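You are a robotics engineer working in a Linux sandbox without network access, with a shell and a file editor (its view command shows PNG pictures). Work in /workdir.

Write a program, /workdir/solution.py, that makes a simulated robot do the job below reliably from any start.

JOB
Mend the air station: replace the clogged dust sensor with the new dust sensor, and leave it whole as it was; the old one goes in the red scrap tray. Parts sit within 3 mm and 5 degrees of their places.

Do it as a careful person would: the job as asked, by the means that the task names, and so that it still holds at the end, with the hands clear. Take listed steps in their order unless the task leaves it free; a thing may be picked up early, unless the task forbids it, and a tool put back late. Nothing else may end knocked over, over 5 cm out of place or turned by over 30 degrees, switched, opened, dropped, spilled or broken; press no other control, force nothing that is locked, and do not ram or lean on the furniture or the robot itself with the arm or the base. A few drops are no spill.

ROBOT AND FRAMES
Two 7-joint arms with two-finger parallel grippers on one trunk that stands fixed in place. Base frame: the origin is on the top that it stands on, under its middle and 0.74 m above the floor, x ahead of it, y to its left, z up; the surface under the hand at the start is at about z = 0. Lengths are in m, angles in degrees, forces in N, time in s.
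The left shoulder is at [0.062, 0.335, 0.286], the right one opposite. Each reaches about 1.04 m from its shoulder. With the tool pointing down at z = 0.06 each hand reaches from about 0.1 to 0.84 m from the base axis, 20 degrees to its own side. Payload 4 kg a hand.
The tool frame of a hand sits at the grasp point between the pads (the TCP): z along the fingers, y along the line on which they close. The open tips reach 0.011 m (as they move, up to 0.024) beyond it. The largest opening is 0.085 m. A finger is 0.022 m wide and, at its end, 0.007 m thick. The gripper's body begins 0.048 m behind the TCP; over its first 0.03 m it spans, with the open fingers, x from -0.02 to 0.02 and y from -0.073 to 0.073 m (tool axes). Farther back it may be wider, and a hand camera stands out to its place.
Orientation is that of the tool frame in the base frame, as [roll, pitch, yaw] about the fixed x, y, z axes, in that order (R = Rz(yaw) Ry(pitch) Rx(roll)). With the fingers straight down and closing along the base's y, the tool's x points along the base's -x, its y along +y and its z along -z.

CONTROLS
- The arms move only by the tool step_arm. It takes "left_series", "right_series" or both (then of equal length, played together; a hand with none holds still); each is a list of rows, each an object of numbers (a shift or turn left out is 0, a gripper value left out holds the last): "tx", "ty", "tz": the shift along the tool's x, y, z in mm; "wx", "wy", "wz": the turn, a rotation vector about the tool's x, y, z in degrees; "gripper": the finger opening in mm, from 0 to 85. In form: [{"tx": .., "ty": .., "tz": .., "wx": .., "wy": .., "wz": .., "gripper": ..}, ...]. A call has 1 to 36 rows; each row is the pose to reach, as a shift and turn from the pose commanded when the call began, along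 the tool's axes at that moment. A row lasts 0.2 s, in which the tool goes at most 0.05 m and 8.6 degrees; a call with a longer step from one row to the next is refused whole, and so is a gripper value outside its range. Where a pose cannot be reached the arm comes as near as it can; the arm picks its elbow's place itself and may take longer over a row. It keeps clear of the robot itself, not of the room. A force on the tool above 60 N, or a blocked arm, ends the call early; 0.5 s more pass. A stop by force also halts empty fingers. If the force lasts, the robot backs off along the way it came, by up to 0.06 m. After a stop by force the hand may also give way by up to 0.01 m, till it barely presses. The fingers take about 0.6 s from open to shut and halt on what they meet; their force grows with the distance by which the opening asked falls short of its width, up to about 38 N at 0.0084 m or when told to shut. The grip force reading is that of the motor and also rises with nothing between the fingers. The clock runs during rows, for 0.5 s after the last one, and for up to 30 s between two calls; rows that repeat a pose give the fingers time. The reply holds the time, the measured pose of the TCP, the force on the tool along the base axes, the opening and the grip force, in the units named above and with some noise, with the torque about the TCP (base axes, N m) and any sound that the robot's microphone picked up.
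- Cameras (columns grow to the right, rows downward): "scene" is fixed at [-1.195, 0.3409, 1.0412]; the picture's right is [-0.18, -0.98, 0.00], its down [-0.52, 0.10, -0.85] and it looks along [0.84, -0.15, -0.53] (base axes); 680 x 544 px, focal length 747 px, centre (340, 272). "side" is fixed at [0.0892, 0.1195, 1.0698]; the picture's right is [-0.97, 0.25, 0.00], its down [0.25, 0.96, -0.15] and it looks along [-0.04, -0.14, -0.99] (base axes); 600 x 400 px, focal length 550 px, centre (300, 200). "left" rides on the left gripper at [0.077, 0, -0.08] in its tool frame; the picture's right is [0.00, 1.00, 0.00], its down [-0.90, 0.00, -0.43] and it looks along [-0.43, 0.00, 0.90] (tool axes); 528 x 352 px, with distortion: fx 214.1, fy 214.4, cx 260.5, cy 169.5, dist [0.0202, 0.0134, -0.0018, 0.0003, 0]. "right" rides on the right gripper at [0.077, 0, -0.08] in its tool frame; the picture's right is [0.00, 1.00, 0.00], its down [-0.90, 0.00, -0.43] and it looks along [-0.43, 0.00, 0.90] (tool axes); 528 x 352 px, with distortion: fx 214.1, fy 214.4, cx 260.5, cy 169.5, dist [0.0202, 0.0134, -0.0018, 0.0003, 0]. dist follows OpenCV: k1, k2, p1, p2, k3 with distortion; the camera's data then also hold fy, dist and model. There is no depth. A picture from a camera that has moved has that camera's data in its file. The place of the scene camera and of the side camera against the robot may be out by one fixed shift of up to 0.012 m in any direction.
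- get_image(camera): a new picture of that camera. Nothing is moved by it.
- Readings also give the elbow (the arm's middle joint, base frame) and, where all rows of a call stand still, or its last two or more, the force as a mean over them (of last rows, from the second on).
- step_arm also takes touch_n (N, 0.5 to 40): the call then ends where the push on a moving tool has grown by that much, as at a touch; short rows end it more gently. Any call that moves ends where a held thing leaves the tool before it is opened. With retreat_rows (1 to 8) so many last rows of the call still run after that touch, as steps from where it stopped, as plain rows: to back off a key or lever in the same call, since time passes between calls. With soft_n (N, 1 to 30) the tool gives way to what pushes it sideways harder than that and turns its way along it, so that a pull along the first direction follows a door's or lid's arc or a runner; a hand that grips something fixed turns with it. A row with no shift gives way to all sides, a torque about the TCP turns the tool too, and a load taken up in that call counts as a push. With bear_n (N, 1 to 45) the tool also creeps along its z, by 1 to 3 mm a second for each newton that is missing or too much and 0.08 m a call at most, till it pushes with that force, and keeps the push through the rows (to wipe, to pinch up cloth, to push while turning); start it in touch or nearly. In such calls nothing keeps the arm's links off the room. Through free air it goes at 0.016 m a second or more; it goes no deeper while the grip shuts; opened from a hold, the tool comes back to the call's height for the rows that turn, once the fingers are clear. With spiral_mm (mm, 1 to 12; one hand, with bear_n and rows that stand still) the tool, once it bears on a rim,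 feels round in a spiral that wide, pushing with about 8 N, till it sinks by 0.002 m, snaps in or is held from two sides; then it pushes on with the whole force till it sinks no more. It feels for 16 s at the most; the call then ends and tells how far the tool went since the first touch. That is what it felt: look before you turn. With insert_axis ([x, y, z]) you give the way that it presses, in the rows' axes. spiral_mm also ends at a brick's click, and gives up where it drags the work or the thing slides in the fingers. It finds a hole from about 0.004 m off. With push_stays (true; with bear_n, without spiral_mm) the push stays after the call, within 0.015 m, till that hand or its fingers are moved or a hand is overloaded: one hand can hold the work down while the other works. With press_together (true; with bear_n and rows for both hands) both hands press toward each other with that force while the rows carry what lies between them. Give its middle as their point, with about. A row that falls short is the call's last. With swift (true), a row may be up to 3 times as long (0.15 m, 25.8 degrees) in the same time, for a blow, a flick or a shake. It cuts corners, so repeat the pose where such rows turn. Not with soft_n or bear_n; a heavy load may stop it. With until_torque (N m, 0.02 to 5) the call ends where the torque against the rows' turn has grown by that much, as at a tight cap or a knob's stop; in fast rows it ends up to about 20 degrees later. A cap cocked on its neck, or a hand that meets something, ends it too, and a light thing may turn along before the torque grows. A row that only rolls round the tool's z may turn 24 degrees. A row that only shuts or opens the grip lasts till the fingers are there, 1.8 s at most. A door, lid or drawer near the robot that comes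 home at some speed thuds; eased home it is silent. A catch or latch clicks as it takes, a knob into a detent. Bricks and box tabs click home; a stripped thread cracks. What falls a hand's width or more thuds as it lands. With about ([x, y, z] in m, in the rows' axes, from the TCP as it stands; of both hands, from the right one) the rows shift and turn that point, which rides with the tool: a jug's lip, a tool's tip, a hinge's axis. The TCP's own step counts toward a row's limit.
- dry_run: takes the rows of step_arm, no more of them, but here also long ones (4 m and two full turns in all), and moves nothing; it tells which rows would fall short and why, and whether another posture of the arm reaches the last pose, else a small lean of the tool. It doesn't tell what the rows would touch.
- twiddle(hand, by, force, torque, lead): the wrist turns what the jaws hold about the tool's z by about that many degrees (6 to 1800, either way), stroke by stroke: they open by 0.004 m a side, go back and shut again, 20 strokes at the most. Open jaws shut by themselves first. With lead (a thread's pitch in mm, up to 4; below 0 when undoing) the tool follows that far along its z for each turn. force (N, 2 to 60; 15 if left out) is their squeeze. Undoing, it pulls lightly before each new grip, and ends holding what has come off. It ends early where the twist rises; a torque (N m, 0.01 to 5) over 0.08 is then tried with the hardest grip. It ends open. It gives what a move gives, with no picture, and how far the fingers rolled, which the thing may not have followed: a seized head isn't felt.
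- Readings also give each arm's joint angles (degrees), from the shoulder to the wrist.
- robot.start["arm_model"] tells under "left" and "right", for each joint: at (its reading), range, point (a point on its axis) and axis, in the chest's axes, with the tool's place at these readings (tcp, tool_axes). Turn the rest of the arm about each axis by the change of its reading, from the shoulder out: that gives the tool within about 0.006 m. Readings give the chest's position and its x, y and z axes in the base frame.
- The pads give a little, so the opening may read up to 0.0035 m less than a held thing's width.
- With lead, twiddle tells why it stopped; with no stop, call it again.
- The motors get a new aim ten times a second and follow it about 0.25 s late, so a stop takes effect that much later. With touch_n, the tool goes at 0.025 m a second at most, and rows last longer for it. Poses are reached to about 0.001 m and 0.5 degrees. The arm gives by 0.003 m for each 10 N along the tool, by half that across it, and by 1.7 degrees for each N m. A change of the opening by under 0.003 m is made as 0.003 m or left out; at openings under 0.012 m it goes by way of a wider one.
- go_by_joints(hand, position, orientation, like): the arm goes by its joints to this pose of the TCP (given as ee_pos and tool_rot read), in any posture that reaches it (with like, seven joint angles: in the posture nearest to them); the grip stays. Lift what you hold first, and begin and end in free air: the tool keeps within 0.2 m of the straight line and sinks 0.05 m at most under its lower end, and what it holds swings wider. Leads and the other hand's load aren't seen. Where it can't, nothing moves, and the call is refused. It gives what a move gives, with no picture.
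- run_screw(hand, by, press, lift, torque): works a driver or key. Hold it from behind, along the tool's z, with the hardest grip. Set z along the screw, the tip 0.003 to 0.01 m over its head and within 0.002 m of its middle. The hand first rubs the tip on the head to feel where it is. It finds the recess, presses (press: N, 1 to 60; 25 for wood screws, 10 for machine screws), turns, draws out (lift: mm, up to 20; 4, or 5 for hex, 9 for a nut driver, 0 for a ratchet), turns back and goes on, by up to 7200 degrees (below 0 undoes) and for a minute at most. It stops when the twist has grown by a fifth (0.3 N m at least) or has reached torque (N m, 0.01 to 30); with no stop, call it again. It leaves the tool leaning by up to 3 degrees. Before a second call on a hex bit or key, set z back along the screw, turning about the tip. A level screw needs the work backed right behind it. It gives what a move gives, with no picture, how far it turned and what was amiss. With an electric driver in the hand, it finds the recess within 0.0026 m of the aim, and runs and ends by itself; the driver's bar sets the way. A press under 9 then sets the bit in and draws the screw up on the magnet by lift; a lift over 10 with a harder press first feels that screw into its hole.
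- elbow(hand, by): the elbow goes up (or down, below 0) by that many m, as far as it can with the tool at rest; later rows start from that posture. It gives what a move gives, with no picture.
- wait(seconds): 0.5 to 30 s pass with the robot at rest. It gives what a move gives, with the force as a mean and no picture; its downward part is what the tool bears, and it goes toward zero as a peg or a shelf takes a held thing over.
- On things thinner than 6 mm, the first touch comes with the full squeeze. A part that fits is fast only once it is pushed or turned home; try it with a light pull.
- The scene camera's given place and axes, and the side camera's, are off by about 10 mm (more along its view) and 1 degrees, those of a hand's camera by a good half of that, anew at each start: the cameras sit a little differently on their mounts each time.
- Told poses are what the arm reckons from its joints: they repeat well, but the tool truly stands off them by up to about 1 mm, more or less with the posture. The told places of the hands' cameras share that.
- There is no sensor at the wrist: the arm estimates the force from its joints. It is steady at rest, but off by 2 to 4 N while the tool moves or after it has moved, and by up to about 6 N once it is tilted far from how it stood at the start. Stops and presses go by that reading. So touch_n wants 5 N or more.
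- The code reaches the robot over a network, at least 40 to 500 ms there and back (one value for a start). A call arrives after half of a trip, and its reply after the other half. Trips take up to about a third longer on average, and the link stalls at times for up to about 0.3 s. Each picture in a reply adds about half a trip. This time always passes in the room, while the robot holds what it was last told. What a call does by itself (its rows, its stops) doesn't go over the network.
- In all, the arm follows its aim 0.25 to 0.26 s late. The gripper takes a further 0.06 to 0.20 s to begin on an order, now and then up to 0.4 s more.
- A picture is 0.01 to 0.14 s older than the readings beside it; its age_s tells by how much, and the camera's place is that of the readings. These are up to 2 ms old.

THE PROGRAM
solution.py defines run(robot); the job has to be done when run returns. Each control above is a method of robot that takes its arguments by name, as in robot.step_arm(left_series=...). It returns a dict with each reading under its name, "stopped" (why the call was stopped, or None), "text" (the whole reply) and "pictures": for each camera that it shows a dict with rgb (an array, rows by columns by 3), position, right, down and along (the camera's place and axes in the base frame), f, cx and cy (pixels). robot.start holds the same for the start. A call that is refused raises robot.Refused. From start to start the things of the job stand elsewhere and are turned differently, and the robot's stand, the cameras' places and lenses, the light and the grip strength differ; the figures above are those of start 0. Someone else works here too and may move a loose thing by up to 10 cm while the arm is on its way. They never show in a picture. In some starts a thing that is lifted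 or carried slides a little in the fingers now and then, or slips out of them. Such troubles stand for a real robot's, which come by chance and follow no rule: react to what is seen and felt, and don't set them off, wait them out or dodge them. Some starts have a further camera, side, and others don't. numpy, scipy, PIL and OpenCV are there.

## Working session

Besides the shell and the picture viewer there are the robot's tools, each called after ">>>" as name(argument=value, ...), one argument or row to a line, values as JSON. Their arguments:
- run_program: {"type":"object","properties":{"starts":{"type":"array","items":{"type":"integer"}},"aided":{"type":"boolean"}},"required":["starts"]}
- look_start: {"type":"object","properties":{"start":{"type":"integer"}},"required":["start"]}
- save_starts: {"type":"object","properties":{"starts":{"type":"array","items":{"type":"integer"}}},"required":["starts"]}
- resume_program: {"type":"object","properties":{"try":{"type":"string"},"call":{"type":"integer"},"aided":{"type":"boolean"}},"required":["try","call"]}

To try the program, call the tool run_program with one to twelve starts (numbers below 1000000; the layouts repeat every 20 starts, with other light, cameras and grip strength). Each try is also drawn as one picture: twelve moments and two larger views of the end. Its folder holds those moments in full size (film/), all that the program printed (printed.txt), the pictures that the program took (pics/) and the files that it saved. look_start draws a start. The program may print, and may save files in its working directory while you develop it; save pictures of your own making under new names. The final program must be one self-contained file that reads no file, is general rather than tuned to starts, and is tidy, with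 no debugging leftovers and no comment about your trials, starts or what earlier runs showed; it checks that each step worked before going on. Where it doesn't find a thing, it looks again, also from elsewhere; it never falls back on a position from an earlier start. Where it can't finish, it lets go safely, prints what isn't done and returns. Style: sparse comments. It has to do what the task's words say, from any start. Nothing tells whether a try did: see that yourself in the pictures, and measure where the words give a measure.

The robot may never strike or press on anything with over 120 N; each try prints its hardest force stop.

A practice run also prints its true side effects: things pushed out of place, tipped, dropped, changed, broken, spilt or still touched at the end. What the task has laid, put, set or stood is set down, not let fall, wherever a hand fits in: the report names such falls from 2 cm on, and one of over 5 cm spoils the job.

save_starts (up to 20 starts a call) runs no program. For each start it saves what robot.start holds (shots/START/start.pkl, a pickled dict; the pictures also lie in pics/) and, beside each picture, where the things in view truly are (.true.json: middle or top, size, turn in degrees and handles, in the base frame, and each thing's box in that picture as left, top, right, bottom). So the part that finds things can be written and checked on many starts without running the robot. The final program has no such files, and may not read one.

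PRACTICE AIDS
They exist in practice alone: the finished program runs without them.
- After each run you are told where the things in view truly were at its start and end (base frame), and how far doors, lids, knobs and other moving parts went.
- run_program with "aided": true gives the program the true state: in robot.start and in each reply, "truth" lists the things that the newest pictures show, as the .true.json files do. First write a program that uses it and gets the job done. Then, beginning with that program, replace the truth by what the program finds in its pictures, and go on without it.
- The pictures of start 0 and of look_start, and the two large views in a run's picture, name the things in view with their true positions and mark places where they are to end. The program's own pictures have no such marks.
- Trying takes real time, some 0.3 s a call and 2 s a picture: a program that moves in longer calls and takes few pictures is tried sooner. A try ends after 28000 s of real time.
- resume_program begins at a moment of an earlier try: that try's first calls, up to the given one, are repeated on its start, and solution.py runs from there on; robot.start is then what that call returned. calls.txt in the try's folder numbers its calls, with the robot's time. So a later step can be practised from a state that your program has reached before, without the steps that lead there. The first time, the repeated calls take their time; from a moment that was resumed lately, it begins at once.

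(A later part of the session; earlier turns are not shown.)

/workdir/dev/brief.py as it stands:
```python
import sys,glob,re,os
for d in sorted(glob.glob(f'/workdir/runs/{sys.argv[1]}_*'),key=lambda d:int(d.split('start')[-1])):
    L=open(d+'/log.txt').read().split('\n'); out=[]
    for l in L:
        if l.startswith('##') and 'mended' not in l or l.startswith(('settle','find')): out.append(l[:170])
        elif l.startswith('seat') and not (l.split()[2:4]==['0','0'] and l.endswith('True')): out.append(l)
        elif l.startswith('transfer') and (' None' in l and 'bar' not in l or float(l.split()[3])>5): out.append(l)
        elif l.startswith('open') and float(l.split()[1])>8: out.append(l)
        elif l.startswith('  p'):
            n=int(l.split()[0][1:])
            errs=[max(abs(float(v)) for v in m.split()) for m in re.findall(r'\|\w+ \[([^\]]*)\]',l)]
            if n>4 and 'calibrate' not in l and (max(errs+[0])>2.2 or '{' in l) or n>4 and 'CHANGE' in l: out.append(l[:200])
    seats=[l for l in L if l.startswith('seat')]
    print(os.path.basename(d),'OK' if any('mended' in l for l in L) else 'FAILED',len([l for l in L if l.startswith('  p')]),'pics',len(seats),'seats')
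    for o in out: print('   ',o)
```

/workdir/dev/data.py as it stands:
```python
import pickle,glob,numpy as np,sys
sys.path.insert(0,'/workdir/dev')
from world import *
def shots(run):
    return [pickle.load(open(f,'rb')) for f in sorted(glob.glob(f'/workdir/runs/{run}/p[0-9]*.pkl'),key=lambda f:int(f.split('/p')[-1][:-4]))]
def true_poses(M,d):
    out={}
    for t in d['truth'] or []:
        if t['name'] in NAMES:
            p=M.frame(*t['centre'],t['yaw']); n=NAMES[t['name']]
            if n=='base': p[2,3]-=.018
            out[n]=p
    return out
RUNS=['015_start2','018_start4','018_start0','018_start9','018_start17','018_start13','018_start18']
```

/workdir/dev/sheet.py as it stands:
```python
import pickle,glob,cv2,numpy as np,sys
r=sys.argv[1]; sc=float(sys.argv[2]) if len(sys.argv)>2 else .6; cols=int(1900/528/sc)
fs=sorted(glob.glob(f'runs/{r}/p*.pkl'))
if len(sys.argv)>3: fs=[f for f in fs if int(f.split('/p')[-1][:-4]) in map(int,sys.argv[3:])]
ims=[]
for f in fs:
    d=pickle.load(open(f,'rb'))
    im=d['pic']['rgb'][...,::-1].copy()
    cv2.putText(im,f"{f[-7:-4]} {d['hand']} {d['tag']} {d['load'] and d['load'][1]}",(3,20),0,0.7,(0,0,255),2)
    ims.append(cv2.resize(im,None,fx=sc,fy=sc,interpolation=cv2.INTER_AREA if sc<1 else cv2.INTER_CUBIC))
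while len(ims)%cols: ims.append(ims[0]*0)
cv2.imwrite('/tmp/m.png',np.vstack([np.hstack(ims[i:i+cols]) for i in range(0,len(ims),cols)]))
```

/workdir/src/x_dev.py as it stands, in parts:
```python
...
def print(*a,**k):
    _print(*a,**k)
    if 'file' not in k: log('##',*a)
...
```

>>> run_program(
  starts=[116,103,105,109,117,100,113,111],
  aided=true,
)

```text
start 116: the program ran to its end; ended at 347 s after 179 calls; force stops 0; side effects: none; picture: runs/020_start116/film.png
truly, at the start (base frame, m): air station base middle [0.277, -0.009, 0.024], turned -97.0 degrees; new dust sensor middle [0.407, 0.05, 0.011], turned -42.0 degrees; air station hood middle [0.277, -0.009, 0.032], turned -97.0 degrees; red scrap tray top [0.427, -0.162, 0.004], turned -42.0 degrees; orange power switch middle [0.436, 0.279, 0.089], slid to 0.0 (shut 0.0, open 0.016); blue patch lead middle [0.33, 0.188, 0.003]; patch chart middle [0.637, 0.365, 0.187], turned -90.0 degrees; blue plug middle [0.352, 0.315, 0.006], turned 0.0 degrees; green patch lead middle [0.24, 0.188, 0.003]; blue plug middle [0.308, 0.315, 0.006], turned 0.0 degrees; scrap tray middle [0.427, -0.162, 0.011], turned -42.0 degrees; green plug middle [0.262, 0.315, 0.006], turned 0.0 degrees; green plug middle [0.218, 0.315, 0.006], turned 0.0 degrees; yellow plug middle [0.352, 0.416, 0.006], turned -180.0 degrees; yellow plug middle [0.308, 0.416, 0.006], turned -180.0 degrees; red plug middle [0.262, 0.416, 0.006], turned -180.0 degrees
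truly, at the end (base frame, m): air station base middle [0.277, -0.009, 0.024], turned -97.0 degrees; new dust sensor middle [0.277, -0.009, 0.026], turned -97.0 degrees; air station hood middle [0.277, -0.009, 0.032], turned -97.0 degrees; clogged dust sensor middle [0.427, -0.164, 0.015], turned -102.0 degrees; red scrap tray top [0.427, -0.162, 0.004], turned -42.0 degrees; blue patch lead middle [0.33, 0.188, 0.003]; green patch lead middle [0.24, 0.188, 0.003]; scrap tray middle [0.427, -0.162, 0.011], turned -42.0 degrees; blue plug middle [0.308, 0.315, 0.006], turned 0.0 degrees; blue plug middle [0.352, 0.315, 0.006], turned 0.0 degrees; green plug middle [0.262, 0.315, 0.006], turned 0.0 degrees; green plug middle [0.218, 0.315, 0.006], turned 0.0 degrees; yellow plug middle [0.308, 0.416, 0.006], turned -180.0 degrees; yellow plug middle [0.352, 0.416, 0.006], turned -180.0 degrees; red plug middle [0.262, 0.416, 0.006], turned -180.0 degrees; red plug middle [0.218, 0.416, 0.006], turned -180.0 degrees
truly, parts that move: orange power switch slides from 0 (shut) to 16 (open) mm: 0 at the start, 0 to 0 on the way, 0 at the end
The air station is mended.

start 103: the program ran to its end; ended at 360 s after 205 calls; force stops 0; side effects: none; picture: runs/020_start103/film.png
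truly, at the start (base frame, m): air station base middle [0.254, -0.02, 0.024], turned -83.0 degrees; new dust sensor middle [0.16, -0.143, 0.011], turned -76.0 degrees; air station hood middle [0.254, -0.02, 0.032], turned -83.0 degrees; red scrap tray top [0.417, -0.066, 0.004], turned -9.0 degrees; orange power switch middle [0.436, 0.279, 0.089], slid to 0.0 (shut 0.0, open 0.016); scrap tray middle [0.417, -0.066, 0.011], turned -9.0 degrees; patch chart middle [0.637, 0.365, 0.187], turned -90.0 degrees; blue patch lead middle [0.33, 0.188, 0.003]; blue plug middle [0.352, 0.315, 0.006], turned 0.0 degrees; green patch lead middle [0.24, 0.188, 0.003]; blue plug middle [0.308, 0.315, 0.006], turned 0.0 degrees
truly, at the end (base frame, m): air station base middle [0.255, -0.02, 0.024], turned -83.0 degrees; new dust sensor middle [0.255, -0.021, 0.026], turned -83.0 degrees; clamp bar middle [0.254, -0.02, 0.042], turned -83.0 degrees; air station hood middle [0.255, -0.02, 0.032], turned -84.0 degrees; clogged dust sensor middle [0.417, -0.066, 0.015], turned -70.0 degrees; red scrap tray top [0.417, -0.066, 0.004], turned -9.0 degrees; scrap tray middle [0.417, -0.066, 0.011], turned -9.0 degrees; green patch lead middle [0.24, 0.188, 0.003]; blue patch lead middle [0.33, 0.188, 0.003]; orange power switch middle [0.436, 0.279, 0.089], slid to 0.0 (shut 0.0, open 0.016); green plug middle [0.218, 0.315, 0.006], turned 0.0 degrees; green plug middle [0.262, 0.315, 0.006], turned 0.0 degrees; blue plug middle [0.352, 0.315, 0.006], turned 0.0 degrees; blue plug middle [0.308, 0.315, 0.006], turned 0.0 degrees; patch chart middle [0.637, 0.365, 0.187], turned -90.0 degrees; yellow plug middle [0.352, 0.416, 0.006], turned -180.0 degrees
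truly, parts that move: orange power switch slides from 0 (shut) to 16 (open) mm: 0 at the start, 0 to 0 on the way, 0 at the end
Trouble: no free way for the holding hand.
The air station is mended.

start 105: the program ran to its end; ended at 373 s after 179 calls; force stops 0; side effects: none; picture: runs/020_start105/film.png
truly, at the start (base frame, m): air station base middle [0.209, 0.119, 0.024], turned -163.0 degrees; new dust sensor middle [0.137, -0.061, 0.011], turned -73.0 degrees; air station hood middle [0.209, 0.119, 0.032], turned -163.0 degrees; red scrap tray top [0.303, -0.037, 0.004], turned -135.0 degrees; orange power switch middle [0.576, 0.242, 0.089], slid to 0.0 (shut 0.0, open 0.016); scrap tray middle [0.303, -0.037, 0.011], turned -135.0 degrees; green patch lead middle [0.374, 0.317, 0.003]; green plug middle [0.478, 0.391, 0.006], turned -45.0 degrees; blue plug middle [0.511, 0.358, 0.006], turned -45.0 degrees; blue patch lead middle [0.437, 0.253, 0.003]; green plug middle [0.447, 0.422, 0.006], turned -45.0 degrees; blue plug middle [0.542, 0.327, 0.006], turned -45.0 degrees; red plug middle [0.55, 0.462, 0.006], turned 135.0 degrees; yellow plug middle [0.582, 0.429, 0.006], turned 135.0 degrees; red plug middle [0.519, 0.493, 0.006], turned 135.0 degrees; yellow plug middle [0.613, 0.398, 0.006], turned 135.0 degrees
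truly, at the end (base frame, m): air station base middle [0.208, 0.12, 0.024], turned -164.0 degrees; new dust sensor middle [0.208, 0.12, 0.026], turned -164.0 degrees; air station hood middle [0.208, 0.12, 0.032], turned -164.0 degrees; clogged dust sensor middle [0.304, -0.036, 0.015], turned 165.0 degrees; red scrap tray top [0.303, -0.037, 0.004], turned -135.0 degrees; scrap tray middle [0.303, -0.037, 0.011], turned -135.0 degrees; green patch lead middle [0.374, 0.317, 0.003]; blue patch lead middle [0.437, 0.253, 0.003]; orange t-shirt middle [-0.238, -0.065, 0.026], its own corners (two of the hem, then the upper outer ends) [[-0.245, -0.047, 0.001], [-0.262, -0.112, 0.001], [-0.272, -0.153, 0.005], [-0.233, 0.034, 0.001]], the middle of its top edge [-0.319, -0.146, 0.001], 24% lying open; orange power switch middle [0.576, 0.242, 0.089], slid to 0.0 (shut 0.0, open 0.016); green plug middle [0.447, 0.422, 0.006], turned -45.0 degrees; green plug middle [0.478, 0.391, 0.006], turned -45.0 degrees; blue plug middle [0.511, 0.358, 0.006], turned -45.0 degrees; blue plug middle [0.542, 0.327, 0.006], turned -45.0 degrees
truly, parts that move: orange power switch slides from 0 (shut) to 16 (open) mm: 0 at the start, 0 to 0 on the way, 0 at the end
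The air station is mended.

start 109: the program ran to its end; ended at 326 s after 200 calls; force stops 0; side effects: none; picture: runs/020_start109/film.png
truly, at the start (base frame, m): air station base middle [0.237, 0.192, 0.024], turned -161.0 degrees; new dust sensor middle [0.053, 0.126, 0.011], turned 100.0 degrees; air station hood middle [0.237, 0.192, 0.032], turned -161.0 degrees; red scrap tray top [0.2, 0.016, 0.004], turned 157.0 degrees; red plug middle [0.448, 0.564, 0.006], turned 135.0 degrees; red plug middle [0.479, 0.533, 0.006], turned 135.0 degrees; green plug middle [0.377, 0.492, 0.006], turned -45.0 degrees; green plug middle [0.408, 0.461, 0.006], turned -45.0 degrees; yellow plug middle [0.512, 0.5, 0.006], turned 135.0 degrees; blue plug middle [0.44, 0.429, 0.006], turned -45.0 degrees; scrap tray middle [0.2, 0.016, 0.011], turned 157.0 degrees; yellow plug middle [0.543, 0.469, 0.006], turned 135.0 degrees; orange power switch middle [0.506, 0.313, 0.089], slid to 0.0 (shut 0.0, open 0.016); blue plug middle [0.471, 0.398, 0.006], turned -45.0 degrees; green patch lead middle [0.303, 0.388, 0.003]; blue patch lead middle [0.366, 0.324, 0.003]
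truly, at the end (base frame, m): air station base middle [0.237, 0.192, 0.024], turned -161.0 degrees; new dust sensor middle [0.237, 0.192, 0.026], turned 19.0 degrees; air station hood middle [0.237, 0.192, 0.032], turned -161.0 degrees; clogged dust sensor middle [0.201, 0.017, 0.015], turned -143.0 degrees; red scrap tray top [0.2, 0.016, 0.004], turned 157.0 degrees; orange power switch middle [0.506, 0.313, 0.089], slid to 0.0 (shut 0.0, open 0.016); scrap tray middle [0.2, 0.016, 0.011], turned 157.0 degrees; green plug middle [0.377, 0.492, 0.006], turned -45.0 degrees; green patch lead middle [0.303, 0.388, 0.003]; blue patch lead middle [0.366, 0.324, 0.003]; red plug middle [0.479, 0.533, 0.006], turned 135.0 degrees; red plug middle [0.448, 0.564, 0.006], turned 135.0 degrees; patch chart middle [0.709, 0.231, 0.187], turned -135.0 degrees
truly, parts that move: orange power switch slides from 0 (shut) to 16 (open) mm: 0 at the start, 0 to 0 on the way, 0 at the end
The air station is mended.

start 117: the program ran to its end; ended at 329 s after 193 calls; force stops 0; side effects: none; picture: runs/020_start117/film.png
truly, at the start (base frame, m): air station base middle [0.185, 0.116, 0.024], turned -111.0 degrees; new dust sensor middle [0.143, -0.057, 0.011], turned -155.0 degrees; air station hood middle [0.185, 0.116, 0.032], turned -111.0 degrees; red scrap tray top [0.308, 0.03, 0.004], turned 3.0 degrees; scrap tray middle [0.308, 0.03, 0.011], turned 3.0 degrees; green plug middle [0.412, 0.386, 0.006], turned -45.0 degrees; red plug middle [0.483, 0.458, 0.006], turned 135.0 degrees; green plug middle [0.443, 0.355, 0.006], turned -45.0 degrees; red plug middle [0.515, 0.427, 0.006], turned 135.0 degrees; blue plug middle [0.476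, 0.323, 0.006], turned -45.0 degrees; yellow plug middle [0.547, 0.394, 0.006], turned 135.0 degrees; orange power switch middle [0.541, 0.207, 0.089], slid to 0.0 (shut 0.0, open 0.016); blue plug middle [0.507, 0.292, 0.006], turned -45.0 degrees; yellow plug middle [0.578, 0.363, 0.006], turned 135.0 degrees; green patch lead middle [0.338, 0.281, 0.003]; blue patch lead middle [0.402, 0.218, 0.003]
truly, at the end (base frame, m): air station base middle [0.187, 0.115, 0.024], turned -111.0 degrees; new dust sensor middle [0.187, 0.115, 0.026], turned -111.0 degrees; air station hood middle [0.187, 0.115, 0.032], turned -111.0 degrees; clogged dust sensor middle [0.308, 0.028, 0.015], turned -117.0 degrees; red scrap tray top [0.308, 0.03, 0.004], turned 3.0 degrees; scrap tray middle [0.308, 0.03, 0.011], turned 3.0 degrees; green patch lead middle [0.338, 0.281, 0.003]; orange t-shirt middle [-0.273, -0.1, 0.026], its own corners (two of the hem, then the upper outer ends) [[-0.28, -0.082, 0.001], [-0.297, -0.148, 0.001], [-0.308, -0.189, 0.005], [-0.268, -0.002, 0.001]], the middle of its top edge [-0.354, -0.182, 0.001], 24% lying open; blue patch lead middle [0.402, 0.218, 0.003]; orange power switch middle [0.541, 0.207, 0.089], slid to 0.0 (shut 0.0, open 0.016); green plug middle [0.443, 0.355, 0.006], turned -45.0 degrees; green plug middle [0.412, 0.386, 0.006], turned -45.0 degrees; blue plug middle [0.476, 0.323, 0.006], turned -45.0 degrees; blue plug middle [0.507, 0.292, 0.006], turned -45.0 degrees; red plug middle [0.515, 0.427, 0.006], turned 135.0 degrees
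truly, parts that move: orange power switch slides from 0 (shut) to 16 (open) mm: 0 at the start, 0 to 0 on the way, 0 at the end
The air station is mended.

start 100: the program ran to its end; ended at 861 s after 379 calls; force stops 0; side effects: none; picture: runs/020_start100/film.png
truly, at the start (base frame, m): air station base middle [0.125, 0.154, 0.024], turned -109.0 degrees; new dust sensor middle [0.074, -0.073, 0.011], turned 53.0 degrees; air station hood middle [0.125, 0.154, 0.032], turned -109.0 degrees; red scrap tray top [0.192, -0.022, 0.004], turned -148.0 degrees; orange power switch middle [0.47, 0.207, 0.089], slid to 0.0 (shut 0.0, open 0.016); red plug middle [0.413, 0.458, 0.006], turned 135.0 degrees; red plug middle [0.444, 0.427, 0.006], turned 135.0 degrees; yellow plug middle [0.476, 0.394, 0.006], turned 135.0 degrees; green plug middle [0.341, 0.386, 0.006], turned -45.0 degrees; green plug middle [0.372, 0.355, 0.006], turned -45.0 degrees; yellow plug middle [0.507, 0.363, 0.006], turned 135.0 degrees; blue plug middle [0.405, 0.323, 0.006], turned -45.0 degrees; blue plug middle [0.436, 0.292, 0.006], turned -45.0 degrees; blue patch lead middle [0.331, 0.218, 0.003]; scrap tray middle [0.192, -0.022, 0.011], turned -148.0 degrees; patch chart middle [0.674, 0.125, 0.187], turned -135.0 degrees
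truly, at the end (base frame, m): air station base middle [0.125, 0.154, 0.024], turned -109.0 degrees; new dust sensor middle [0.21, 0.149, 0.017], turned -158.0 degrees; clamp bar middle [0.223, 0.119, 0.005], turned -112.0 degrees; air station hood middle [0.32, -0.04, 0.02], turned -109.0 degrees; clogged dust sensor middle [0.192, -0.022, 0.015], turned -87.0 degrees; red scrap tray top [0.192, -0.022, 0.004], turned -148.0 degrees; green patch lead middle [0.268, 0.282, 0.003]; blue patch lead middle [0.331, 0.218, 0.003]; scrap tray middle [0.192, -0.022, 0.011], turned -148.0 degrees; green plug middle [0.372, 0.355, 0.006], turned -45.0 degrees; green plug middle [0.341, 0.386, 0.006], turned -45.0 degrees; blue plug middle [0.405, 0.323, 0.006], turned -45.0 degrees; orange power switch middle [0.47, 0.207, 0.089], slid to 0.0 (shut 0.0, open 0.016); blue plug middle [0.436, 0.292, 0.006], turned -45.0 degrees; red plug middle [0.413, 0.458, 0.006], turned 135.0 degrees; red plug middle [0.444, 0.427, 0.006], turned 135.0 degrees
truly, parts that move: orange power switch slides from 0 (shut) to 16 (open) mm: 0 at the start, 0 to 0 on the way, 0 at the end
Trouble: go_by_joints was refused: it found no way there; nothing moved.
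Trouble: the new sensor left the fingers.
Trouble: the new sensor is not to be seen where it was.
Trouble: the new sensor left the fingers.
Trouble: the new sensor is not to be seen where it was.
Trouble: the new sensor left the fingers.
Trouble: the right hand was stopped on its way.
Trouble: found no way to put the new sensor down.
Trouble: found no way to put the new sensor down.
Trouble: found no way to put the new sensor down.
Trouble: found no way to put the new sensor down.
Trouble: found no way to put the new sensor down.
Trouble: found no way to put the new sensor down.
Trouble: found no way to put the new sensor down.
Trouble: found no way to put the new sensor down.
Trouble: found no way to put the new sensor down.
Trouble: found no way to put the new sensor down.
Not done: the new sensor is not in its socket; the clamp bar is not on its posts; the hood is not snapped on.

start 113: the program ran to its end; ended at 336 s after 184 calls; force stops 0; side effects: none; picture: runs/020_start113/film.png
truly, at the start (base frame, m): air station base middle [0.376, 0.01, 0.024], turned -71.0 degrees; new dust sensor middle [0.177, -0.161, 0.011], turned -159.0 degrees; air station hood middle [0.376, 0.01, 0.032], turned -71.0 degrees; red scrap tray top [0.39, -0.17, 0.004], turned 48.0 degrees; orange power switch middle [0.436, 0.279, 0.089], slid to 0.0 (shut 0.0, open 0.016); scrap tray middle [0.39, -0.17, 0.011], turned 48.0 degrees; blue patch lead middle [0.33, 0.188, 0.003]; patch chart middle [0.637, 0.365, 0.187], turned -90.0 degrees; green patch lead middle [0.24, 0.188, 0.003]; blue plug middle [0.352, 0.314, 0.006], turned 0.0 degrees; blue plug middle [0.308, 0.314, 0.006], turned 0.0 degrees; green plug middle [0.262, 0.314, 0.006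], turned 0.0 degrees
truly, at the end (base frame, m): air station base middle [0.376, 0.01, 0.024], turned -71.0 degrees; new dust sensor middle [0.377, 0.01, 0.026], turned -71.0 degrees; air station hood middle [0.376, 0.01, 0.032], turned -71.0 degrees; clogged dust sensor middle [0.391, -0.171, 0.015], turned -72.0 degrees; red scrap tray top [0.39, -0.17, 0.004], turned 48.0 degrees; blue patch lead middle [0.33, 0.188, 0.003]; scrap tray middle [0.39, -0.17, 0.011], turned 48.0 degrees; green patch lead middle [0.24, 0.188, 0.003]; blue plug middle [0.352, 0.314, 0.006], turned 0.0 degrees; blue plug middle [0.308, 0.314, 0.006], turned 0.0 degrees; green plug middle [0.262, 0.314, 0.006], turned 0.0 degrees; green plug middle [0.218, 0.314, 0.006], turned 0.0 degrees; patch chart middle [0.637, 0.365, 0.187], turned -90.0 degrees; yellow plug middle [0.308, 0.415, 0.006], turned 180.0 degrees; red plug middle [0.262, 0.415, 0.006], turned 180.0 degrees; orange t-shirt middle [0.078, -0.514, 0.026], its own corners (two of the hem, then the upper outer ends) [[0.06, -0.506, 0.001], [0.094, -0.565, 0.001], [0.116, -0.601, 0.005], [0.012, -0.441, 0.001]], the middle of its top edge [0.078, -0.629, 0.001], 24% lying open
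truly, parts that move: orange power switch slides from 0 (shut) to 16 (open) mm: 0 at the start, 0 to 0 on the way, 0 at the end
The air station is mended.

start 111: the program ran to its end; ended at 299 s after 179 calls; force stops 0; side effects: none; picture: runs/020_start111/film.png
truly, at the start (base frame, m): air station base middle [0.238, -0.12, 0.024], turned -68.0 degrees; new dust sensor middle [0.273, 0.059, 0.011], turned 122.0 degrees; air station hood middle [0.238, -0.12, 0.032], turned -68.0 degrees; red scrap tray top [0.386, -0.203, 0.004], turned 3.0 degrees; blue patch lead middle [0.33, 0.188, 0.003]; orange power switch middle [0.436, 0.279, 0.089], slid to 0.0 (shut 0.0, open 0.016); scrap tray middle [0.386, -0.203, 0.011], turned 3.0 degrees; green patch lead middle [0.24, 0.188, 0.003]; blue plug middle [0.352, 0.315, 0.006], turned 0.0 degrees; blue plug middle [0.308, 0.315, 0.006], turned 0.0 degrees; green plug middle [0.262, 0.315, 0.006], turned 0.0 degrees; green plug middle [0.218, 0.315, 0.006], turned 0.0 degrees
truly, at the end (base frame, m): air station base middle [0.237, -0.12, 0.024], turned -68.0 degrees; new dust sensor middle [0.237, -0.12, 0.026], turned 111.0 degrees; air station hood middle [0.237, -0.12, 0.032], turned -68.0 degrees; clogged dust sensor middle [0.386, -0.202, 0.015], turned -87.0 degrees; red scrap tray top [0.386, -0.203, 0.004], turned 3.0 degrees; scrap tray middle [0.386, -0.203, 0.011], turned 3.0 degrees; green patch lead middle [0.24, 0.188, 0.003]; blue patch lead middle [0.33, 0.188, 0.003]; green plug middle [0.218, 0.315, 0.006], turned 0.0 degrees; green plug middle [0.262, 0.315, 0.006], turned 0.0 degrees; blue plug middle [0.308, 0.315, 0.006], turned 0.0 degrees; red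 plug middle [0.218, 0.416, 0.006], turned -180.0 degrees; orange power switch middle [0.436, 0.279, 0.089], slid to 0.0 (shut 0.0, open 0.016)
truly, parts that move: orange power switch slides from 0 (shut) to 16 (open) mm: 0 at the start, 0 to 0 on the way, 0 at the end
The air station is mended.
```

```bash
cd /workdir; python dev/brief.py 020
```

```text
020_start100 FAILED 82 pics 0 seats
    transfer new None 100.0 ('left', 0.044, 8)
    ## Trouble: go_by_joints was refused: it found no way there; nothing moved.
      p33 c150 l reach | new s0.93 v1.00 c1.00 x0; tray s0.85 v0.78 c0.89 x7 |new [ 0.3 -0.3  0. ] 0.2 t0 u0.6 CHANGE  
    ## Trouble: the new sensor left the fingers.
    find new [(0.98, 1.0, 0.84), (1.0, 1.0, 1.0), (0.98, 1.0, 0.85), (1.0, 1.0, 1.0)]
    settle new None [ 0.1025 -0.1541  0.0111] 178 2 0.0001
      p36 c165 l recover<run | new s1.00 v1.00 c1.00 x4 |new [ 0.5 -0.   0. ] -0.7 t0 u0.5 CHANGE  
    transfer new None 22.8 ('left', 0.044, 160)
      p41 c185 l confirm<let_go | new s0.89 v1.00 c1.00 x3 |new [ 3.5 -2.8  2.6] -1.0 t90 u0.4 CHANGE  
    transfer new None 10.6 ('right', 0.044, 80)
      p42 c195 r reach |  |new [ 3.5 -2.8  2.6] -1.0 t90 u0.5  
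    ## Trouble: the new sensor is not to be seen where it was.
    find new [(0.96, 1.0, 1.0), (0.96, 1.0, 1.0), (0.96, 1.0, 1.0), (0.64, 1.0, 0.87)]
    settle new None [ 0.2735 -0.193   0.0164] 91 1 -0.0006
      p43 c197 r recover<run | new s0.96 v1.00 c1.00 x1 |new [1.2 0.3 0. ] 0.4 t90 u0.5 CHANGE  
    transfer new None 17.5 ('right', 0.044, 90)
    ## Trouble: the new sensor left the fingers.
    find new [(0.94, 1.0, 0.96), (0.94, 1.0, 0.96), (0.94, 1.0, 0.95), (0.41, 1.0, 0.71)]
    settle new None [ 0.272  -0.1935  0.0161] 90 0 -0.0009
      p46 c212 r recover<run | new s0.94 v1.00 c0.95 x1 |new [ 0.8 -0.2  0. ] 0.1 t90 u0.4 CHANGE  
    transfer new None 17.4 ('right', 0.044, 90)
      p51 c233 r confirm<let_go |  |new [  9.2 -10.2   8.6] -0.0 t180 u0.4  
    find new [(1.0, 1.0, 1.0), (1.0, 1.0, 1.0), (1.0, 1.0, 1.0), (0.56, 1.0, 0.94)]
    settle new None [ 0.231  -0.1897  0.0116] 177 3 0.0006
      p52 c238 r search<advance | new s1.00 v1.00 c1.00 x6 |new [0.2 0.2 0. ] -0.7 t180 u0.4 CHANGE  
    transfer new None 22.4 ('left', 0.044, 150)
      p57 c266 l confirm<let_go |  |new [-5.2  5.3  2.6] -0.5 t90 u0.4  
    find new [(0.96, 1.0, 0.95), (0.92, 1.0, 0.96), (0.96, 1.0, 0.96), (0.85, 1.0, 1.0)]
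    settle new None [0.1852 0.2932 0.0209] 90 1 0.0039
      p58 c271 l search<advance | new s1.00 v1.00 c0.96 x12 |new [-0.7 -0.4  0. ] -1.1 t90 u0.4 CHANGE  
    transfer new None 6.5 ('right', 0.044, 70)
      p63 c298 r confirm<let_go | new s0.88 v1.00 c1.00 x178 |new [ 0.3 -0.5  8.6] -0.7 t180 u0.4 CHANGE  
    transfer new None 4.6 ('right', 0.044, 40)
      p64 c303 r reach |  |new [ 0.3 -0.5  8.6] -0.7 t180 u0.4  
    ## Trouble: the new sensor is not to be seen where it was.
    find new [(1.0, 1.0, 0.88), (1.0, 1.0, 0.88), (1.0, 1.0, 0.88), (1.0, 1.0, 0.88)]
    settle new None [0.2699 0.1009 0.0112] 178 2 0.0002
      p65 c305 r recover<run | new s1.00 v1.00 c0.88 x4 |new [0.1 0.  0. ] 0.3 t180 u0.4 CHANGE  
    transfer new None 21.9 ('right', 0.044, 150)
      p70 c325 r confirm<let_go |  |new [1.4 6.9 2.6] 0.2 t90 u0.3  
    find new [(1.0, 1.0, 1.0), (1.0, 1.0, 1.0), (0.88, 1.0, 1.0), (0.79, 1.0, 1.0)]
    settle new None [0.1597 0.2946 0.0168] 88 2 -0.0002
      p71 c329 r search<advance | new s1.00 v1.00 c1.00 x5 |new [0.6 0.1 0. ] -0.0 t90 u0.3 CHANGE  
    transfer new None 10.8 ('right', 0.022, 90)
      p76 c348 r confirm<let_go |  |new [-6.1 12.3 14. ] -10.1 t0 u0.3 CHANGE  {'new'}
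    find new [(0.91, 1.0, 1.0), (0.92, 1.0, 1.0), (0.91, 1.0, 1.0), (0.88, 1.0, 1.0)]
    settle new None [0.1866 0.2894 0.0123] 0 0 0.0013
      p77 c351 r search<advance | new s0.94 v1.00 c1.00 x2 |new [0.5 0.  0. ] 0.1 t0 u0.3 CHANGE  
    ## Trouble: the new sensor left the fingers.
    find new [(0.98, 1.0, 0.68), (0.98, 1.0, 0.67), (0.99, 1.0, 0.68), (0.69, 1.0, 0.69)]
    settle new None [0.0466 0.1774 0.0114] 178 2 0.0004
      p80 c364 r recover<run | new s0.99 v1.00 c0.70 x10 |new [ 0.5 -0.6  0. ] 0.6 t180 u0.3 CHANGE  
    transfer new None 21.9 ('right', 0.044, 160)
    ## Trouble: the right hand was stopped on its way.
    ## Trouble: found no way to put the new sensor down.
    ## Trouble: found no way to put the new sensor down.
    ## Trouble: found no way to put the new sensor down.
    ## Trouble: found no way to put the new sensor down.
    ## Trouble: found no way to put the new sensor down.
    ## Trouble: found no way to put the new sensor down.
    ## Trouble: found no way to put the new sensor down.
    ## Trouble: found no way to put the new sensor down.
    ## Trouble: found no way to put the new sensor down.
    ## Trouble: found no way to put the new sensor down.
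    ## Not done: the new sensor is not in its socket; the clamp bar is not on its posts; the hood is not snapped on.
020_start103 OK 47 pics 3 seats
    ## Trouble: no free way for the holding hand.
      p25 c122 l hover | old s0.82 v1.00 c0.90 x0; tray s1.00 v0.89 c0.86 x1 |tray [-0.6  0.7  0. ] -0.2 t0 |old [-0.7  1.3 -2.4] 0.5 t0 u0.5  
020_start105 OK 41 pics 3 seats
020_start109 OK 47 pics 4 seats
020_start111 OK 42 pics 3 seats
020_start113 OK 43 pics 4 seats
020_start116 OK 41 pics 3 seats
    transfer new base 6.3 ('left', 0.034, 24)
020_start117 OK 42 pics 3 seats
```

```bash
cd /workdir/runs/020_start100; grep -n "" trace.txt | sed -n '136,166p;198,212p;353,372p' | cut -d: -f2- | cut -c1-330; grep -h "^seat" ../020_start109/log.txt ../020_start113/log.txt
```

```text
136 image left
137 295.9 feel<set_down<put<transfer left 9 [0.122, -0.1425, 0.0486] [180.0, 7.6, -37.5] F [-0.3, 0.3, -0.1] op 0.0441 32.9 oF [1.0, -1.1, -1.1] 
138 301.5 feel<set_down<put<transfer left 30 [0.1222, -0.1427, 0.0324] [-180.0, 7.7, -37.5] F [0.5, 0.3, -0.1] op 0.0441 32.8 oF [1.0, -1.1, -1.1] ["stopped in row 23 (left hand): the force on the tool changed by as much as was asked; the commanded pose now lies on the row's line, as far along as the tool got"]
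139 302.9 fingers<let_go<put<transfer<advance left 1 [0.1221, -0.1427, 0.0323] [-180.0, 7.7, -37.5] F [0.3, -0.1, -0.9] op 0.054 0.1 oF [1.0, -1.1, -1.1] 
140 304.9 straight<let_go<put<transfer left 5 [0.1223, -0.1423, 0.0771] [180.0, 7.6, -37.5] F [-1.3, -0.7, -0.2] op 0.054 0.0 oF [1.0, -1.1, -1.1] 
141 image left
142 307.5 fingers<reach<transfer<advance<run right 1 [0.2654, -0.1249, 0.1797] [180.0, 0.2, 44.9] F [1.0, -1.1, -1.1] op 0.05 0.1 oF [-1.3, -0.6, -0.3] 
143 314.6 straight<recover<run<run left 4 [0.1217, -0.1421, 0.0974] [-180.0, 7.6, -37.5] F [-0.2, -0.3, 0.3] op 0.054 0.0 oF [1.0, -1.1, -1.1] 
144 316.0 fingers<recover<run<run<<module> right 1 [0.2654, -0.1249, 0.1797] [180.0, 0.2, 44.9] F [1.0, -1.1, -1.1] op 0.0848 0.2 oF [-0.2, -0.4, 0.2] 
145 image right
146 318.6 fingers<reach<transfer<advance<run left 1 [0.1217, -0.142, 0.0971] [-180.0, 7.7, -37.5] F [-0.2, -0.2, 0.2] op 0.05 0.1 oF [1.0, -1.1, -1.2] 
147 321.0 swing<travel<make_room<go<watch_from right None [0.2811, -0.1088, 0.2688] [180.0, 0.1, 44.9] F [1.7, 1.9, -0.7] op 0.0848 0.0 oF [-0.1, -0.3, 0.2] 
148 322.9 swing<travel<make_room<go<watch_from right None [0.2936, -0.0969, 0.3395] [180.0, 0.1, 44.9] F [1.5, -0.8, -2.1] op 0.0848 0.0 oF [-0.1, -0.2, 0.1] 
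149 328.2 travel<go<watch_from<reach left 21 [0.1391, -0.1182, 0.0853] [179.9, 16.1, -127.5] F [0.5, -0.3, -0.4] op 0.05 0.1 oF [1.2, -0.9, -1.5] 
150 image left
151 330.7 fingers<reach<transfer<advance<run left 1 [0.1391, -0.1182, 0.0851] [179.9, 16.1, -127.5] F [0.6, -0.1, -0.4] op 0.05 0.0 oF [1.3, -0.8, -1.6] 
152 332.9 travel<go<watch_from<reach left 6 [0.1392, -0.1169, 0.0844] [180.0, 16.1, -128.1] F [1.6, -0.7, 0.2] op 0.05 0.1 oF [1.3, -0.8, -1.5] 
153 image left
154 335.8 swing<travel<make_room<go<reach right None [0.2364, -0.1531, 0.3405] [-180.0, -0.2, 44.9] F [1.0, 0.3, -1.3] op 0.0848 0.1 oF [1.5, -0.8, 0.2] 
155 337.4 travel<go<reach<transfer left 3 [0.1171, -0.1444, 0.0793] [-180.0, 16.0, -128.0] F [2.4, 1.2, -0.2] op 0.05 0.1 oF [1.7, 0.6, -1.6] 
156 image left
157 339.5 straight<reach<transfer<advance left 1 [0.1181, -0.1453, 0.0691] [-180.0, 16.0, -127.4] F [1.3, 0.6, 0.4] op 0.05 0.1 oF [1.7, 0.6, -1.6] 
158 342.9 feel<reach<transfer<advance left 12 [0.1171, -0.1454, 0.0351] [-180.0, 16.0, -128.0] F [1.6, -0.8, -0.1] op 0.05 0.0 oF [1.6, 0.6, -1.5] 
159 344.9 fingers<close_on<transfer<advance<run left 1 [0.1172, -0.1456, 0.0351] [-179.9, 16.0, -128.0] F [1.8, -1.0, 0.2] op 0.034 33.1 oF [1.7, 0.5, -1.6] 
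160 346.7 straight<rise<lift<take_up left 4 [0.1174, -0.145, 0.0427] [-180.0, 16.0, -128.0] F [1.0, 0.0, -1.3] op 0.034 33.6 oF [1.6, 0.5, -1.5] 
161 348.7 straight<rise<lift<take_up left 5 [0.1175, -0.1451, 0.0782] [-180.0, 15.9, -128.0] F [-0.1, 1.3, -0.7] op 0.0319 2.3 oF [1.6, 0.5, -1.6] 
162 349.9 travel<go<watch_from<hover left 19 [0.1174, -0.1453, 0.0813] [-179.9, 15.9, -128.0] F [-0.5, -0.1, 0.8] op 0.0 24.5 oF [1.7, 0.5, -1.6] ['stopped in row 1 (left hand): the held thing left the tool; the commanded pose is now the measured one']
163 351.6 straight<recover<run<run left 4 [0.1177, -0.1451, 0.1021] [-179.9, 15.9, -128.0] F [-0.1, -0.4, 0.6] op 0.0 24.5 oF [1.7, 0.5, -1.6] 
164 353.6 fingers<recover<run<run<<module> left 1 [0.1178, -0.1451, 0.1015] [-180.0, 16.0, -128.0] F [-0.1, -0.3, 0.6] op 0.0853 0.1 oF [1.6, 0.5, -1.7] 
165 image left
166 360.0 fingers<reach<transfer<advance<run left 1 [0.1178, -0.1451, 0.1015] [-180.0, 16.0, -128.0] F [-0.1, -0.3, 0.6] op 0.0605 0.0 oF [1.6, 0.5, -1.6] 
198 450.5 fingers<reach<transfer<advance<run right 1 [0.264, -0.1841, 0.1347] [-179.8, 28.8, 132.3] F [0.4, -0.2, -4.1] op 0.0601 0.1 oF [-2.1, -2.3, -0.7] 
199 451.7 travel<go<watch_from<reach right 1 [0.2623, -0.1806, 0.1423] [-179.5, 23.2, 132.4] F [0.9, -0.8, -2.1] op 0.0601 0.1 oF [-2.1, -2.3, -0.6] 
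200 455.5 swing<travel<go<watch_from<reach right None [0.2511, -0.169, 0.1717] [-180.0, 0.4, 133.2] F [0.2, -1.2, -1.0] op 0.0601 0.0 oF [-2.2, -2.5, -0.7] 
201 image right
202 458.2 swing<travel<go<reach<transfer right None [0.2621, -0.1814, 0.1244] [-179.9, 0.3, 133.2] F [0.0, 0.2, -2.1] op 0.0601 0.0 oF [-2.1, -2.4, -0.7] 
203 460.0 travel<go<reach<transfer right 4 [0.2731, -0.1923, 0.0756] [179.9, 0.0, 133.2] F [0.9, -2.0, -0.8] op 0.0601 0.0 oF [-2.1, -2.5, -0.7] 
204 image right
205 462.1 straight<reach<transfer<advance right 1 [0.273, -0.1935, 0.0658] [179.9, 0.0, 133.2] F [-0.1, -0.6, -1.5] op 0.0601 0.1 oF [-2.1, -2.5, -0.8] 
206 465.4 feel<reach<transfer<advance right 12 [0.2732, -0.1928, 0.031] [179.9, 0.0, 133.2] F [0.9, 0.0, -1.3] op 0.0601 0.1 oF [-2.1, -2.4, -0.7] 
207 467.3 fingers<close_on<transfer<advance<run right 1 [0.2732, -0.1926, 0.0314] [179.9, -0.3, 133.4] F [0.9, 0.4, -2.3] op 0.0441 32.9 oF [-2.1, -2.3, -0.7] 
208 469.2 straight<rise<lift<take_up right 4 [0.2734, -0.1923, 0.0397] [179.9, -0.3, 133.4] F [-0.4, -0.1, -0.8] op 0.0441 32.9 oF [-2.1, -2.3, -0.6] 
209 470.9 straight<rise<lift<take_up right 5 [0.273, -0.1931, 0.0694] [-179.7, -0.1, 133.4] F [1.7, -1.7, -0.4] op 0.0 23.0 oF [-2.1, -2.4, -0.8] ['stopped in row 5 (right hand): the held thing left the tool; the commanded pose is now the measured one']
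210 473.1 straight<recover<run<run right 6 [0.2732, -0.1924, 0.0993] [-179.8, 0.0, 133.4] F [2.0, -2.0, -2.5] op 0.0 27.4 oF [-2.2, -2.4, -0.7] 
211 475.0 fingers<recover<run<run<<module> right 1 [0.273, -0.1929, 0.0992] [-179.7, 0.0, 133.4] F [0.6, -0.8, -2.4] op 0.0853 0.0 oF [-2.1, -2.4, -0.7] 
212 image right
353 807.6 travel<go<watch_from<reach right 7 [0.1782, 0.2808, 0.133] [-179.9, -0.1, 42.0] F [0.1, -1.9, -3.0] op 0.0504 0.1 oF [-0.9, 0.9, -0.1] 
354 image right
355 810.4 travel<go<reach<transfer right 4 [0.1862, 0.2886, 0.0772] [-180.0, 0.0, 42.1] F [0.0, 0.9, -1.7] op 0.0504 0.0 oF [-1.0, 0.7, -0.1] 
356 image right
357 812.5 straight<reach<transfer<advance right 1 [0.1862, 0.2891, 0.0673] [-180.0, 0.0, 42.0] F [2.4, -1.2, -1.2] op 0.0504 0.0 oF [-0.9, 0.8, 0.0] 
358 815.8 feel<reach<transfer<advance right 12 [0.1867, 0.2883, 0.0316] [-180.0, 0.0, 42.1] F [-0.8, -0.6, -0.2] op 0.0504 0.0 oF [-0.9, 0.8, 0.1] 
359 817.2 fingers<close_on<transfer<advance<run right 1 [0.1868, 0.2884, 0.033] [-180.0, -0.1, 42.1] F [-0.4, 0.5, -0.8] op 0.034 33.3 oF [-0.8, 0.8, 0.0] 
360 818.9 straight<rise<lift<take_up right 4 [0.1869, 0.2889, 0.0404] [-179.9, -0.1, 42.1] F [-0.9, -0.7, -2.5] op 0.034 32.9 oF [-0.9, 0.8, 0.0] 
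361 821.0 straight<rise<lift<take_up right 5 [0.187, 0.2892, 0.0757] [-180.0, -0.1, 42.0] F [-0.4, -0.8, -1.2] op 0.034 32.2 oF [-1.0, 0.8, 0.0] 
362 824.5 travel<go<watch_from<hover right 13 [0.1102, 0.1093, 0.0949] [-180.0, 0.2, 70.5] F [1.3, 1.1, -3.3] op 0.0 26.1 oF [-1.0, 0.7, 0.0] ['stopped in row 13 (right hand): the held thing left the tool; the commanded pose is now the measured one']
363 826.3 fingers<recover<run<run<<module> right 1 [0.11, 0.1092, 0.0944] [-180.0, 0.3, 70.5] F [1.0, 0.4, -2.8] op 0.0853 0.2 oF [-1.0, 0.8, 0.1] 
364 image right
365 830.1 fingers<reach<transfer<advance<run right 1 [0.1101, 0.1092, 0.0944] [-180.0, 0.3, 70.5] F [1.0, 0.4, -2.8] op 0.0605 0.2 oF [-1.0, 0.7, 0.0] 
366 834.3 travel<go<watch_from<reach right 16 [0.0224, 0.1687, 0.0842] [-179.7, 20.1, 19.7] F [-0.1, -0.7, -0.6] op 0.0605 0.1 oF [-0.9, 0.7, -0.1] 
367 image right
368 836.8 travel<go<reach<transfer right 3 [0.0507, 0.1794, 0.0785] [179.7, 19.9, 19.4] F [0.4, 0.5, -2.3] op 0.0605 0.1 oF [-1.0, 0.8, 0.0] 
369 image right
370 838.9 straight<reach<transfer<advance right 1 [0.0515, 0.1799, 0.0675] [-179.9, 19.7, 19.2] F [1.1, -0.6, -1.6] op 0.0605 0.1 oF [-0.9, 0.7, -0.1] 
371 842.2 feel<reach<transfer<advance right 12 [0.0509, 0.1788, 0.0343] [180.0, 20.2, 19.5] F [0.2, -0.6, -0.9] op 0.0605 0.1 oF [-1.0, 0.7, -0.2] 
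372 844.3 fingers<close_on<transfer<advance<run right 1 [0.051, 0.179, 0.0345] [-179.9, 20.2, 19.5] F [-0.4, -0.4, -1.6] op 0.0441 32.5 oF [-1.0, 0.6, -0.2] 
seat new 0 0 [-0.1 -0.3  2.8] [ 0.1 -0.6 -0.1] 2.9 -2.6 True
seat new 0 0 [ 0.3 -0.2 -0.6] [-0.3 -0.4 -0.1] -0.3 -0.1 True
seat bar 0 0 [ 0.1 -0.  -0.7] [-0.2  0.  -0. ] -0.9 -2.5 True
seat hood 0 0 [0.  0.6 1.2] [-0.   0.2  0. ] 1.1 -0.4 True
seat new 0 0 [-0.  -0.4  3.4] [0.2 0.9 0.1] 3.6 2.1 True
seat new 0 0 [ 0.3 -0.1 -0.1] [0.3 0.  0.1] -0.3 1.3 True
seat bar 0 0 [-0.2 -0.2 -0.2] [-0.   0.8  0.1] 0.3 1.5 True
seat hood 0 0 [0.1 0.2 1.1] [-0.1 -0.1 -0. ] 1.5 0.7 True
```

```bash
cd /workdir; python dev/sheet.py 020_start100 0.7 34 35 36 39 40 41 42 44 45 46 49 50 51 79 80 
```

```text
(no output)
```

View /tmp/m.png

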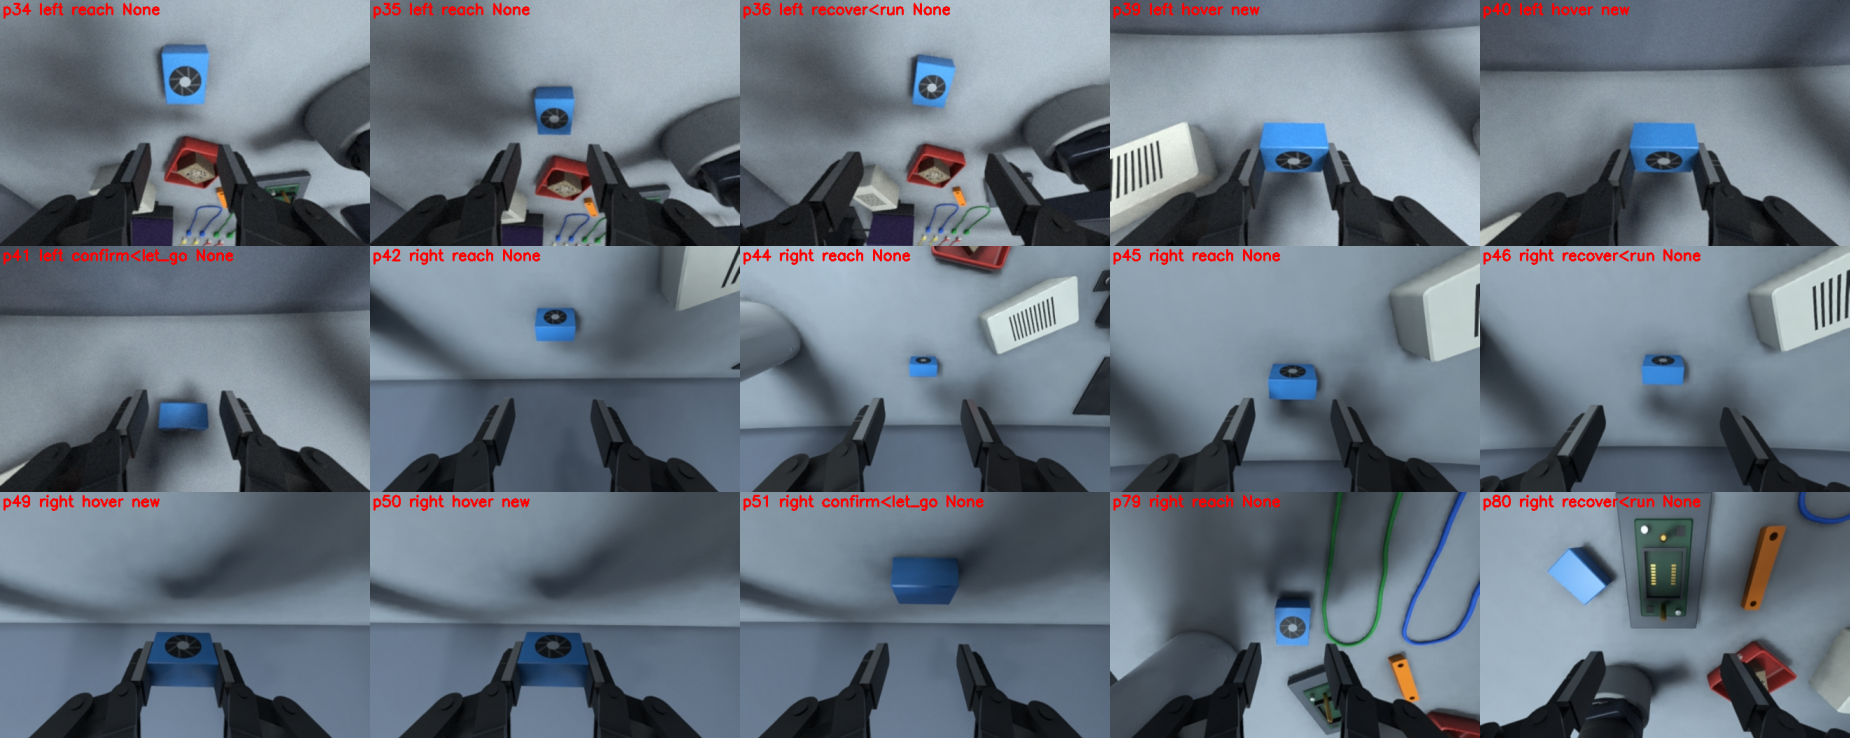

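```bash
cd /workdir/runs/020_start100; sed -n '373,380p' trace.txt | cut -c1-420; tail -n 17 log.txt | head -7 | cut -c1-200; cd /workdir; cat > /tmp/t2.py <<'E'
import sys; sys.path.insert(0,'/workdir/dev')
from data import *
d=shots('020_start100')[-1]
print({k:v for k,v in d['readings'].items() if 'joint' in k or 'ee_pos' in k or 'elbow' in k})
E
python /tmp/t2.py; ls runs/020_start100/film
```

```text
373 846.1 straight<rise<lift<take_up right 4 [0.0511, 0.1795, 0.0426] [-179.9, 20.2, 19.6] F [-1.7, -0.7, -2.2] op 0.0441 33.0 oF [-0.9, 0.5, -0.1] 
374 848.1 straight<rise<lift<take_up right 5 [0.0511, 0.1789, 0.0769] [-179.9, 20.2, 19.6] F [-0.8, -1.0, -0.6] op 0.0441 32.4 oF [-0.9, 0.6, -0.1] 
375 854.5 travel<go<watch_from<hover right 28 [0.1925, 0.1825, 0.1054] [-174.2, -47.2, 102.4] F [2.1, 0.0, -3.7] op 0.0441 32.2 oF [-0.8, -0.5, -0.7] ['the right upper arm leant on something, up to 54 N', 'hardest press of base, trunk or arm so far: 49 N', 'stops so far: 1', 'stopped in row 25 (right hand): the arm was blocked (upper arm on something outside); the commanded pose is now the measured one']
376 857.2 feel<give_up<run<run right 36 [0.194, 0.1823, 0.0906] [-174.8, -47.4, 102.8] F [2.3, -1.3, -0.2] op 0.0441 32.4 oF [-1.5, 0.4, 1.2] ['the right upper arm leant on something, up to 50 N', 'hardest press of base, trunk or arm so far: 49 N', 'stops so far: 2', 'stopped in row 9 (right hand): the arm was blocked (upper arm on something outside); the commanded pose is now the measured one']
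377 859.4 fingers<give_up<run<run<<module> right 1 [0.1935, 0.1829, 0.0901] [-174.7, -47.5, 102.7] F [0.4, -1.5, -1.7] op 0.054 0.0 oF [-0.1, 0.4, 0.6] ['the right upper arm leant on something, up to 32 N', 'hardest press of base, trunk or arm so far: 49 N', 'stops so far: 2']
378 861.2 straight<give_up<run<run right 4 [0.1948, 0.1836, 0.1217] [-174.7, -47.5, 102.7] F [0.9, 0.1, -0.4] op 0.054 0.0 oF [-0.1, 0.4, 0.7] ['hardest press of base, trunk or arm so far: 49 N', 'stops so far: 2']
settle new None [0.0466 0.1774 0.0114] 178 2 0.0004
  p80 c364 r recover<run | new s0.99 v1.00 c0.70 x10 |new [ 0.5 -0.6  0. ] 0.6 t180 u0.3 CHANGE  
transfer new None 21.9 ('right', 0.044, 160)
  p81 c367 r reach | new s1.00 v1.00 c0.83 x6 |new [ 0.5 -0.2  0. ] 0.4 t180 u0.3  
  p82 c369 r reach | new s0.96 v1.00 c0.86 x5 |new [ 0.3 -0.3  0. ] 0.4 t180 u0.3  
## Trouble: the right hand was stopped on its way.
## Trouble: found no way to put the new sensor down.
{'left_ee_pos': [0.3398, 0.4053, 0.3396], 'left_joint angles': [-7.4, -2.9, 7.6, 103.3, 0.3, 79.5, 49.8], 'left_elbow': [0.0388, 0.333, 0.706], 'right_ee_pos': [0.0507, 0.1794, 0.0785], 'right_joint angles': [83.3, 47.6, 4.9, 82.0, -23.4, 63.1, -47.2], 'right_elbow': [0.1019, -0.0221, 0.569], "right joints allow a turn about the tool's z of": [140.0, -40.0], "left joints allow a turn about the tool's z of": [320.0, -20.0]}
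00_0s.png
01_26s.png
02_69s.png
03_106s.png
04_157s.png
05_197s.png
06_278s.png
07_349s.png
08_488s.png
09_604s.png
10_792s.png
11_861s.png
```

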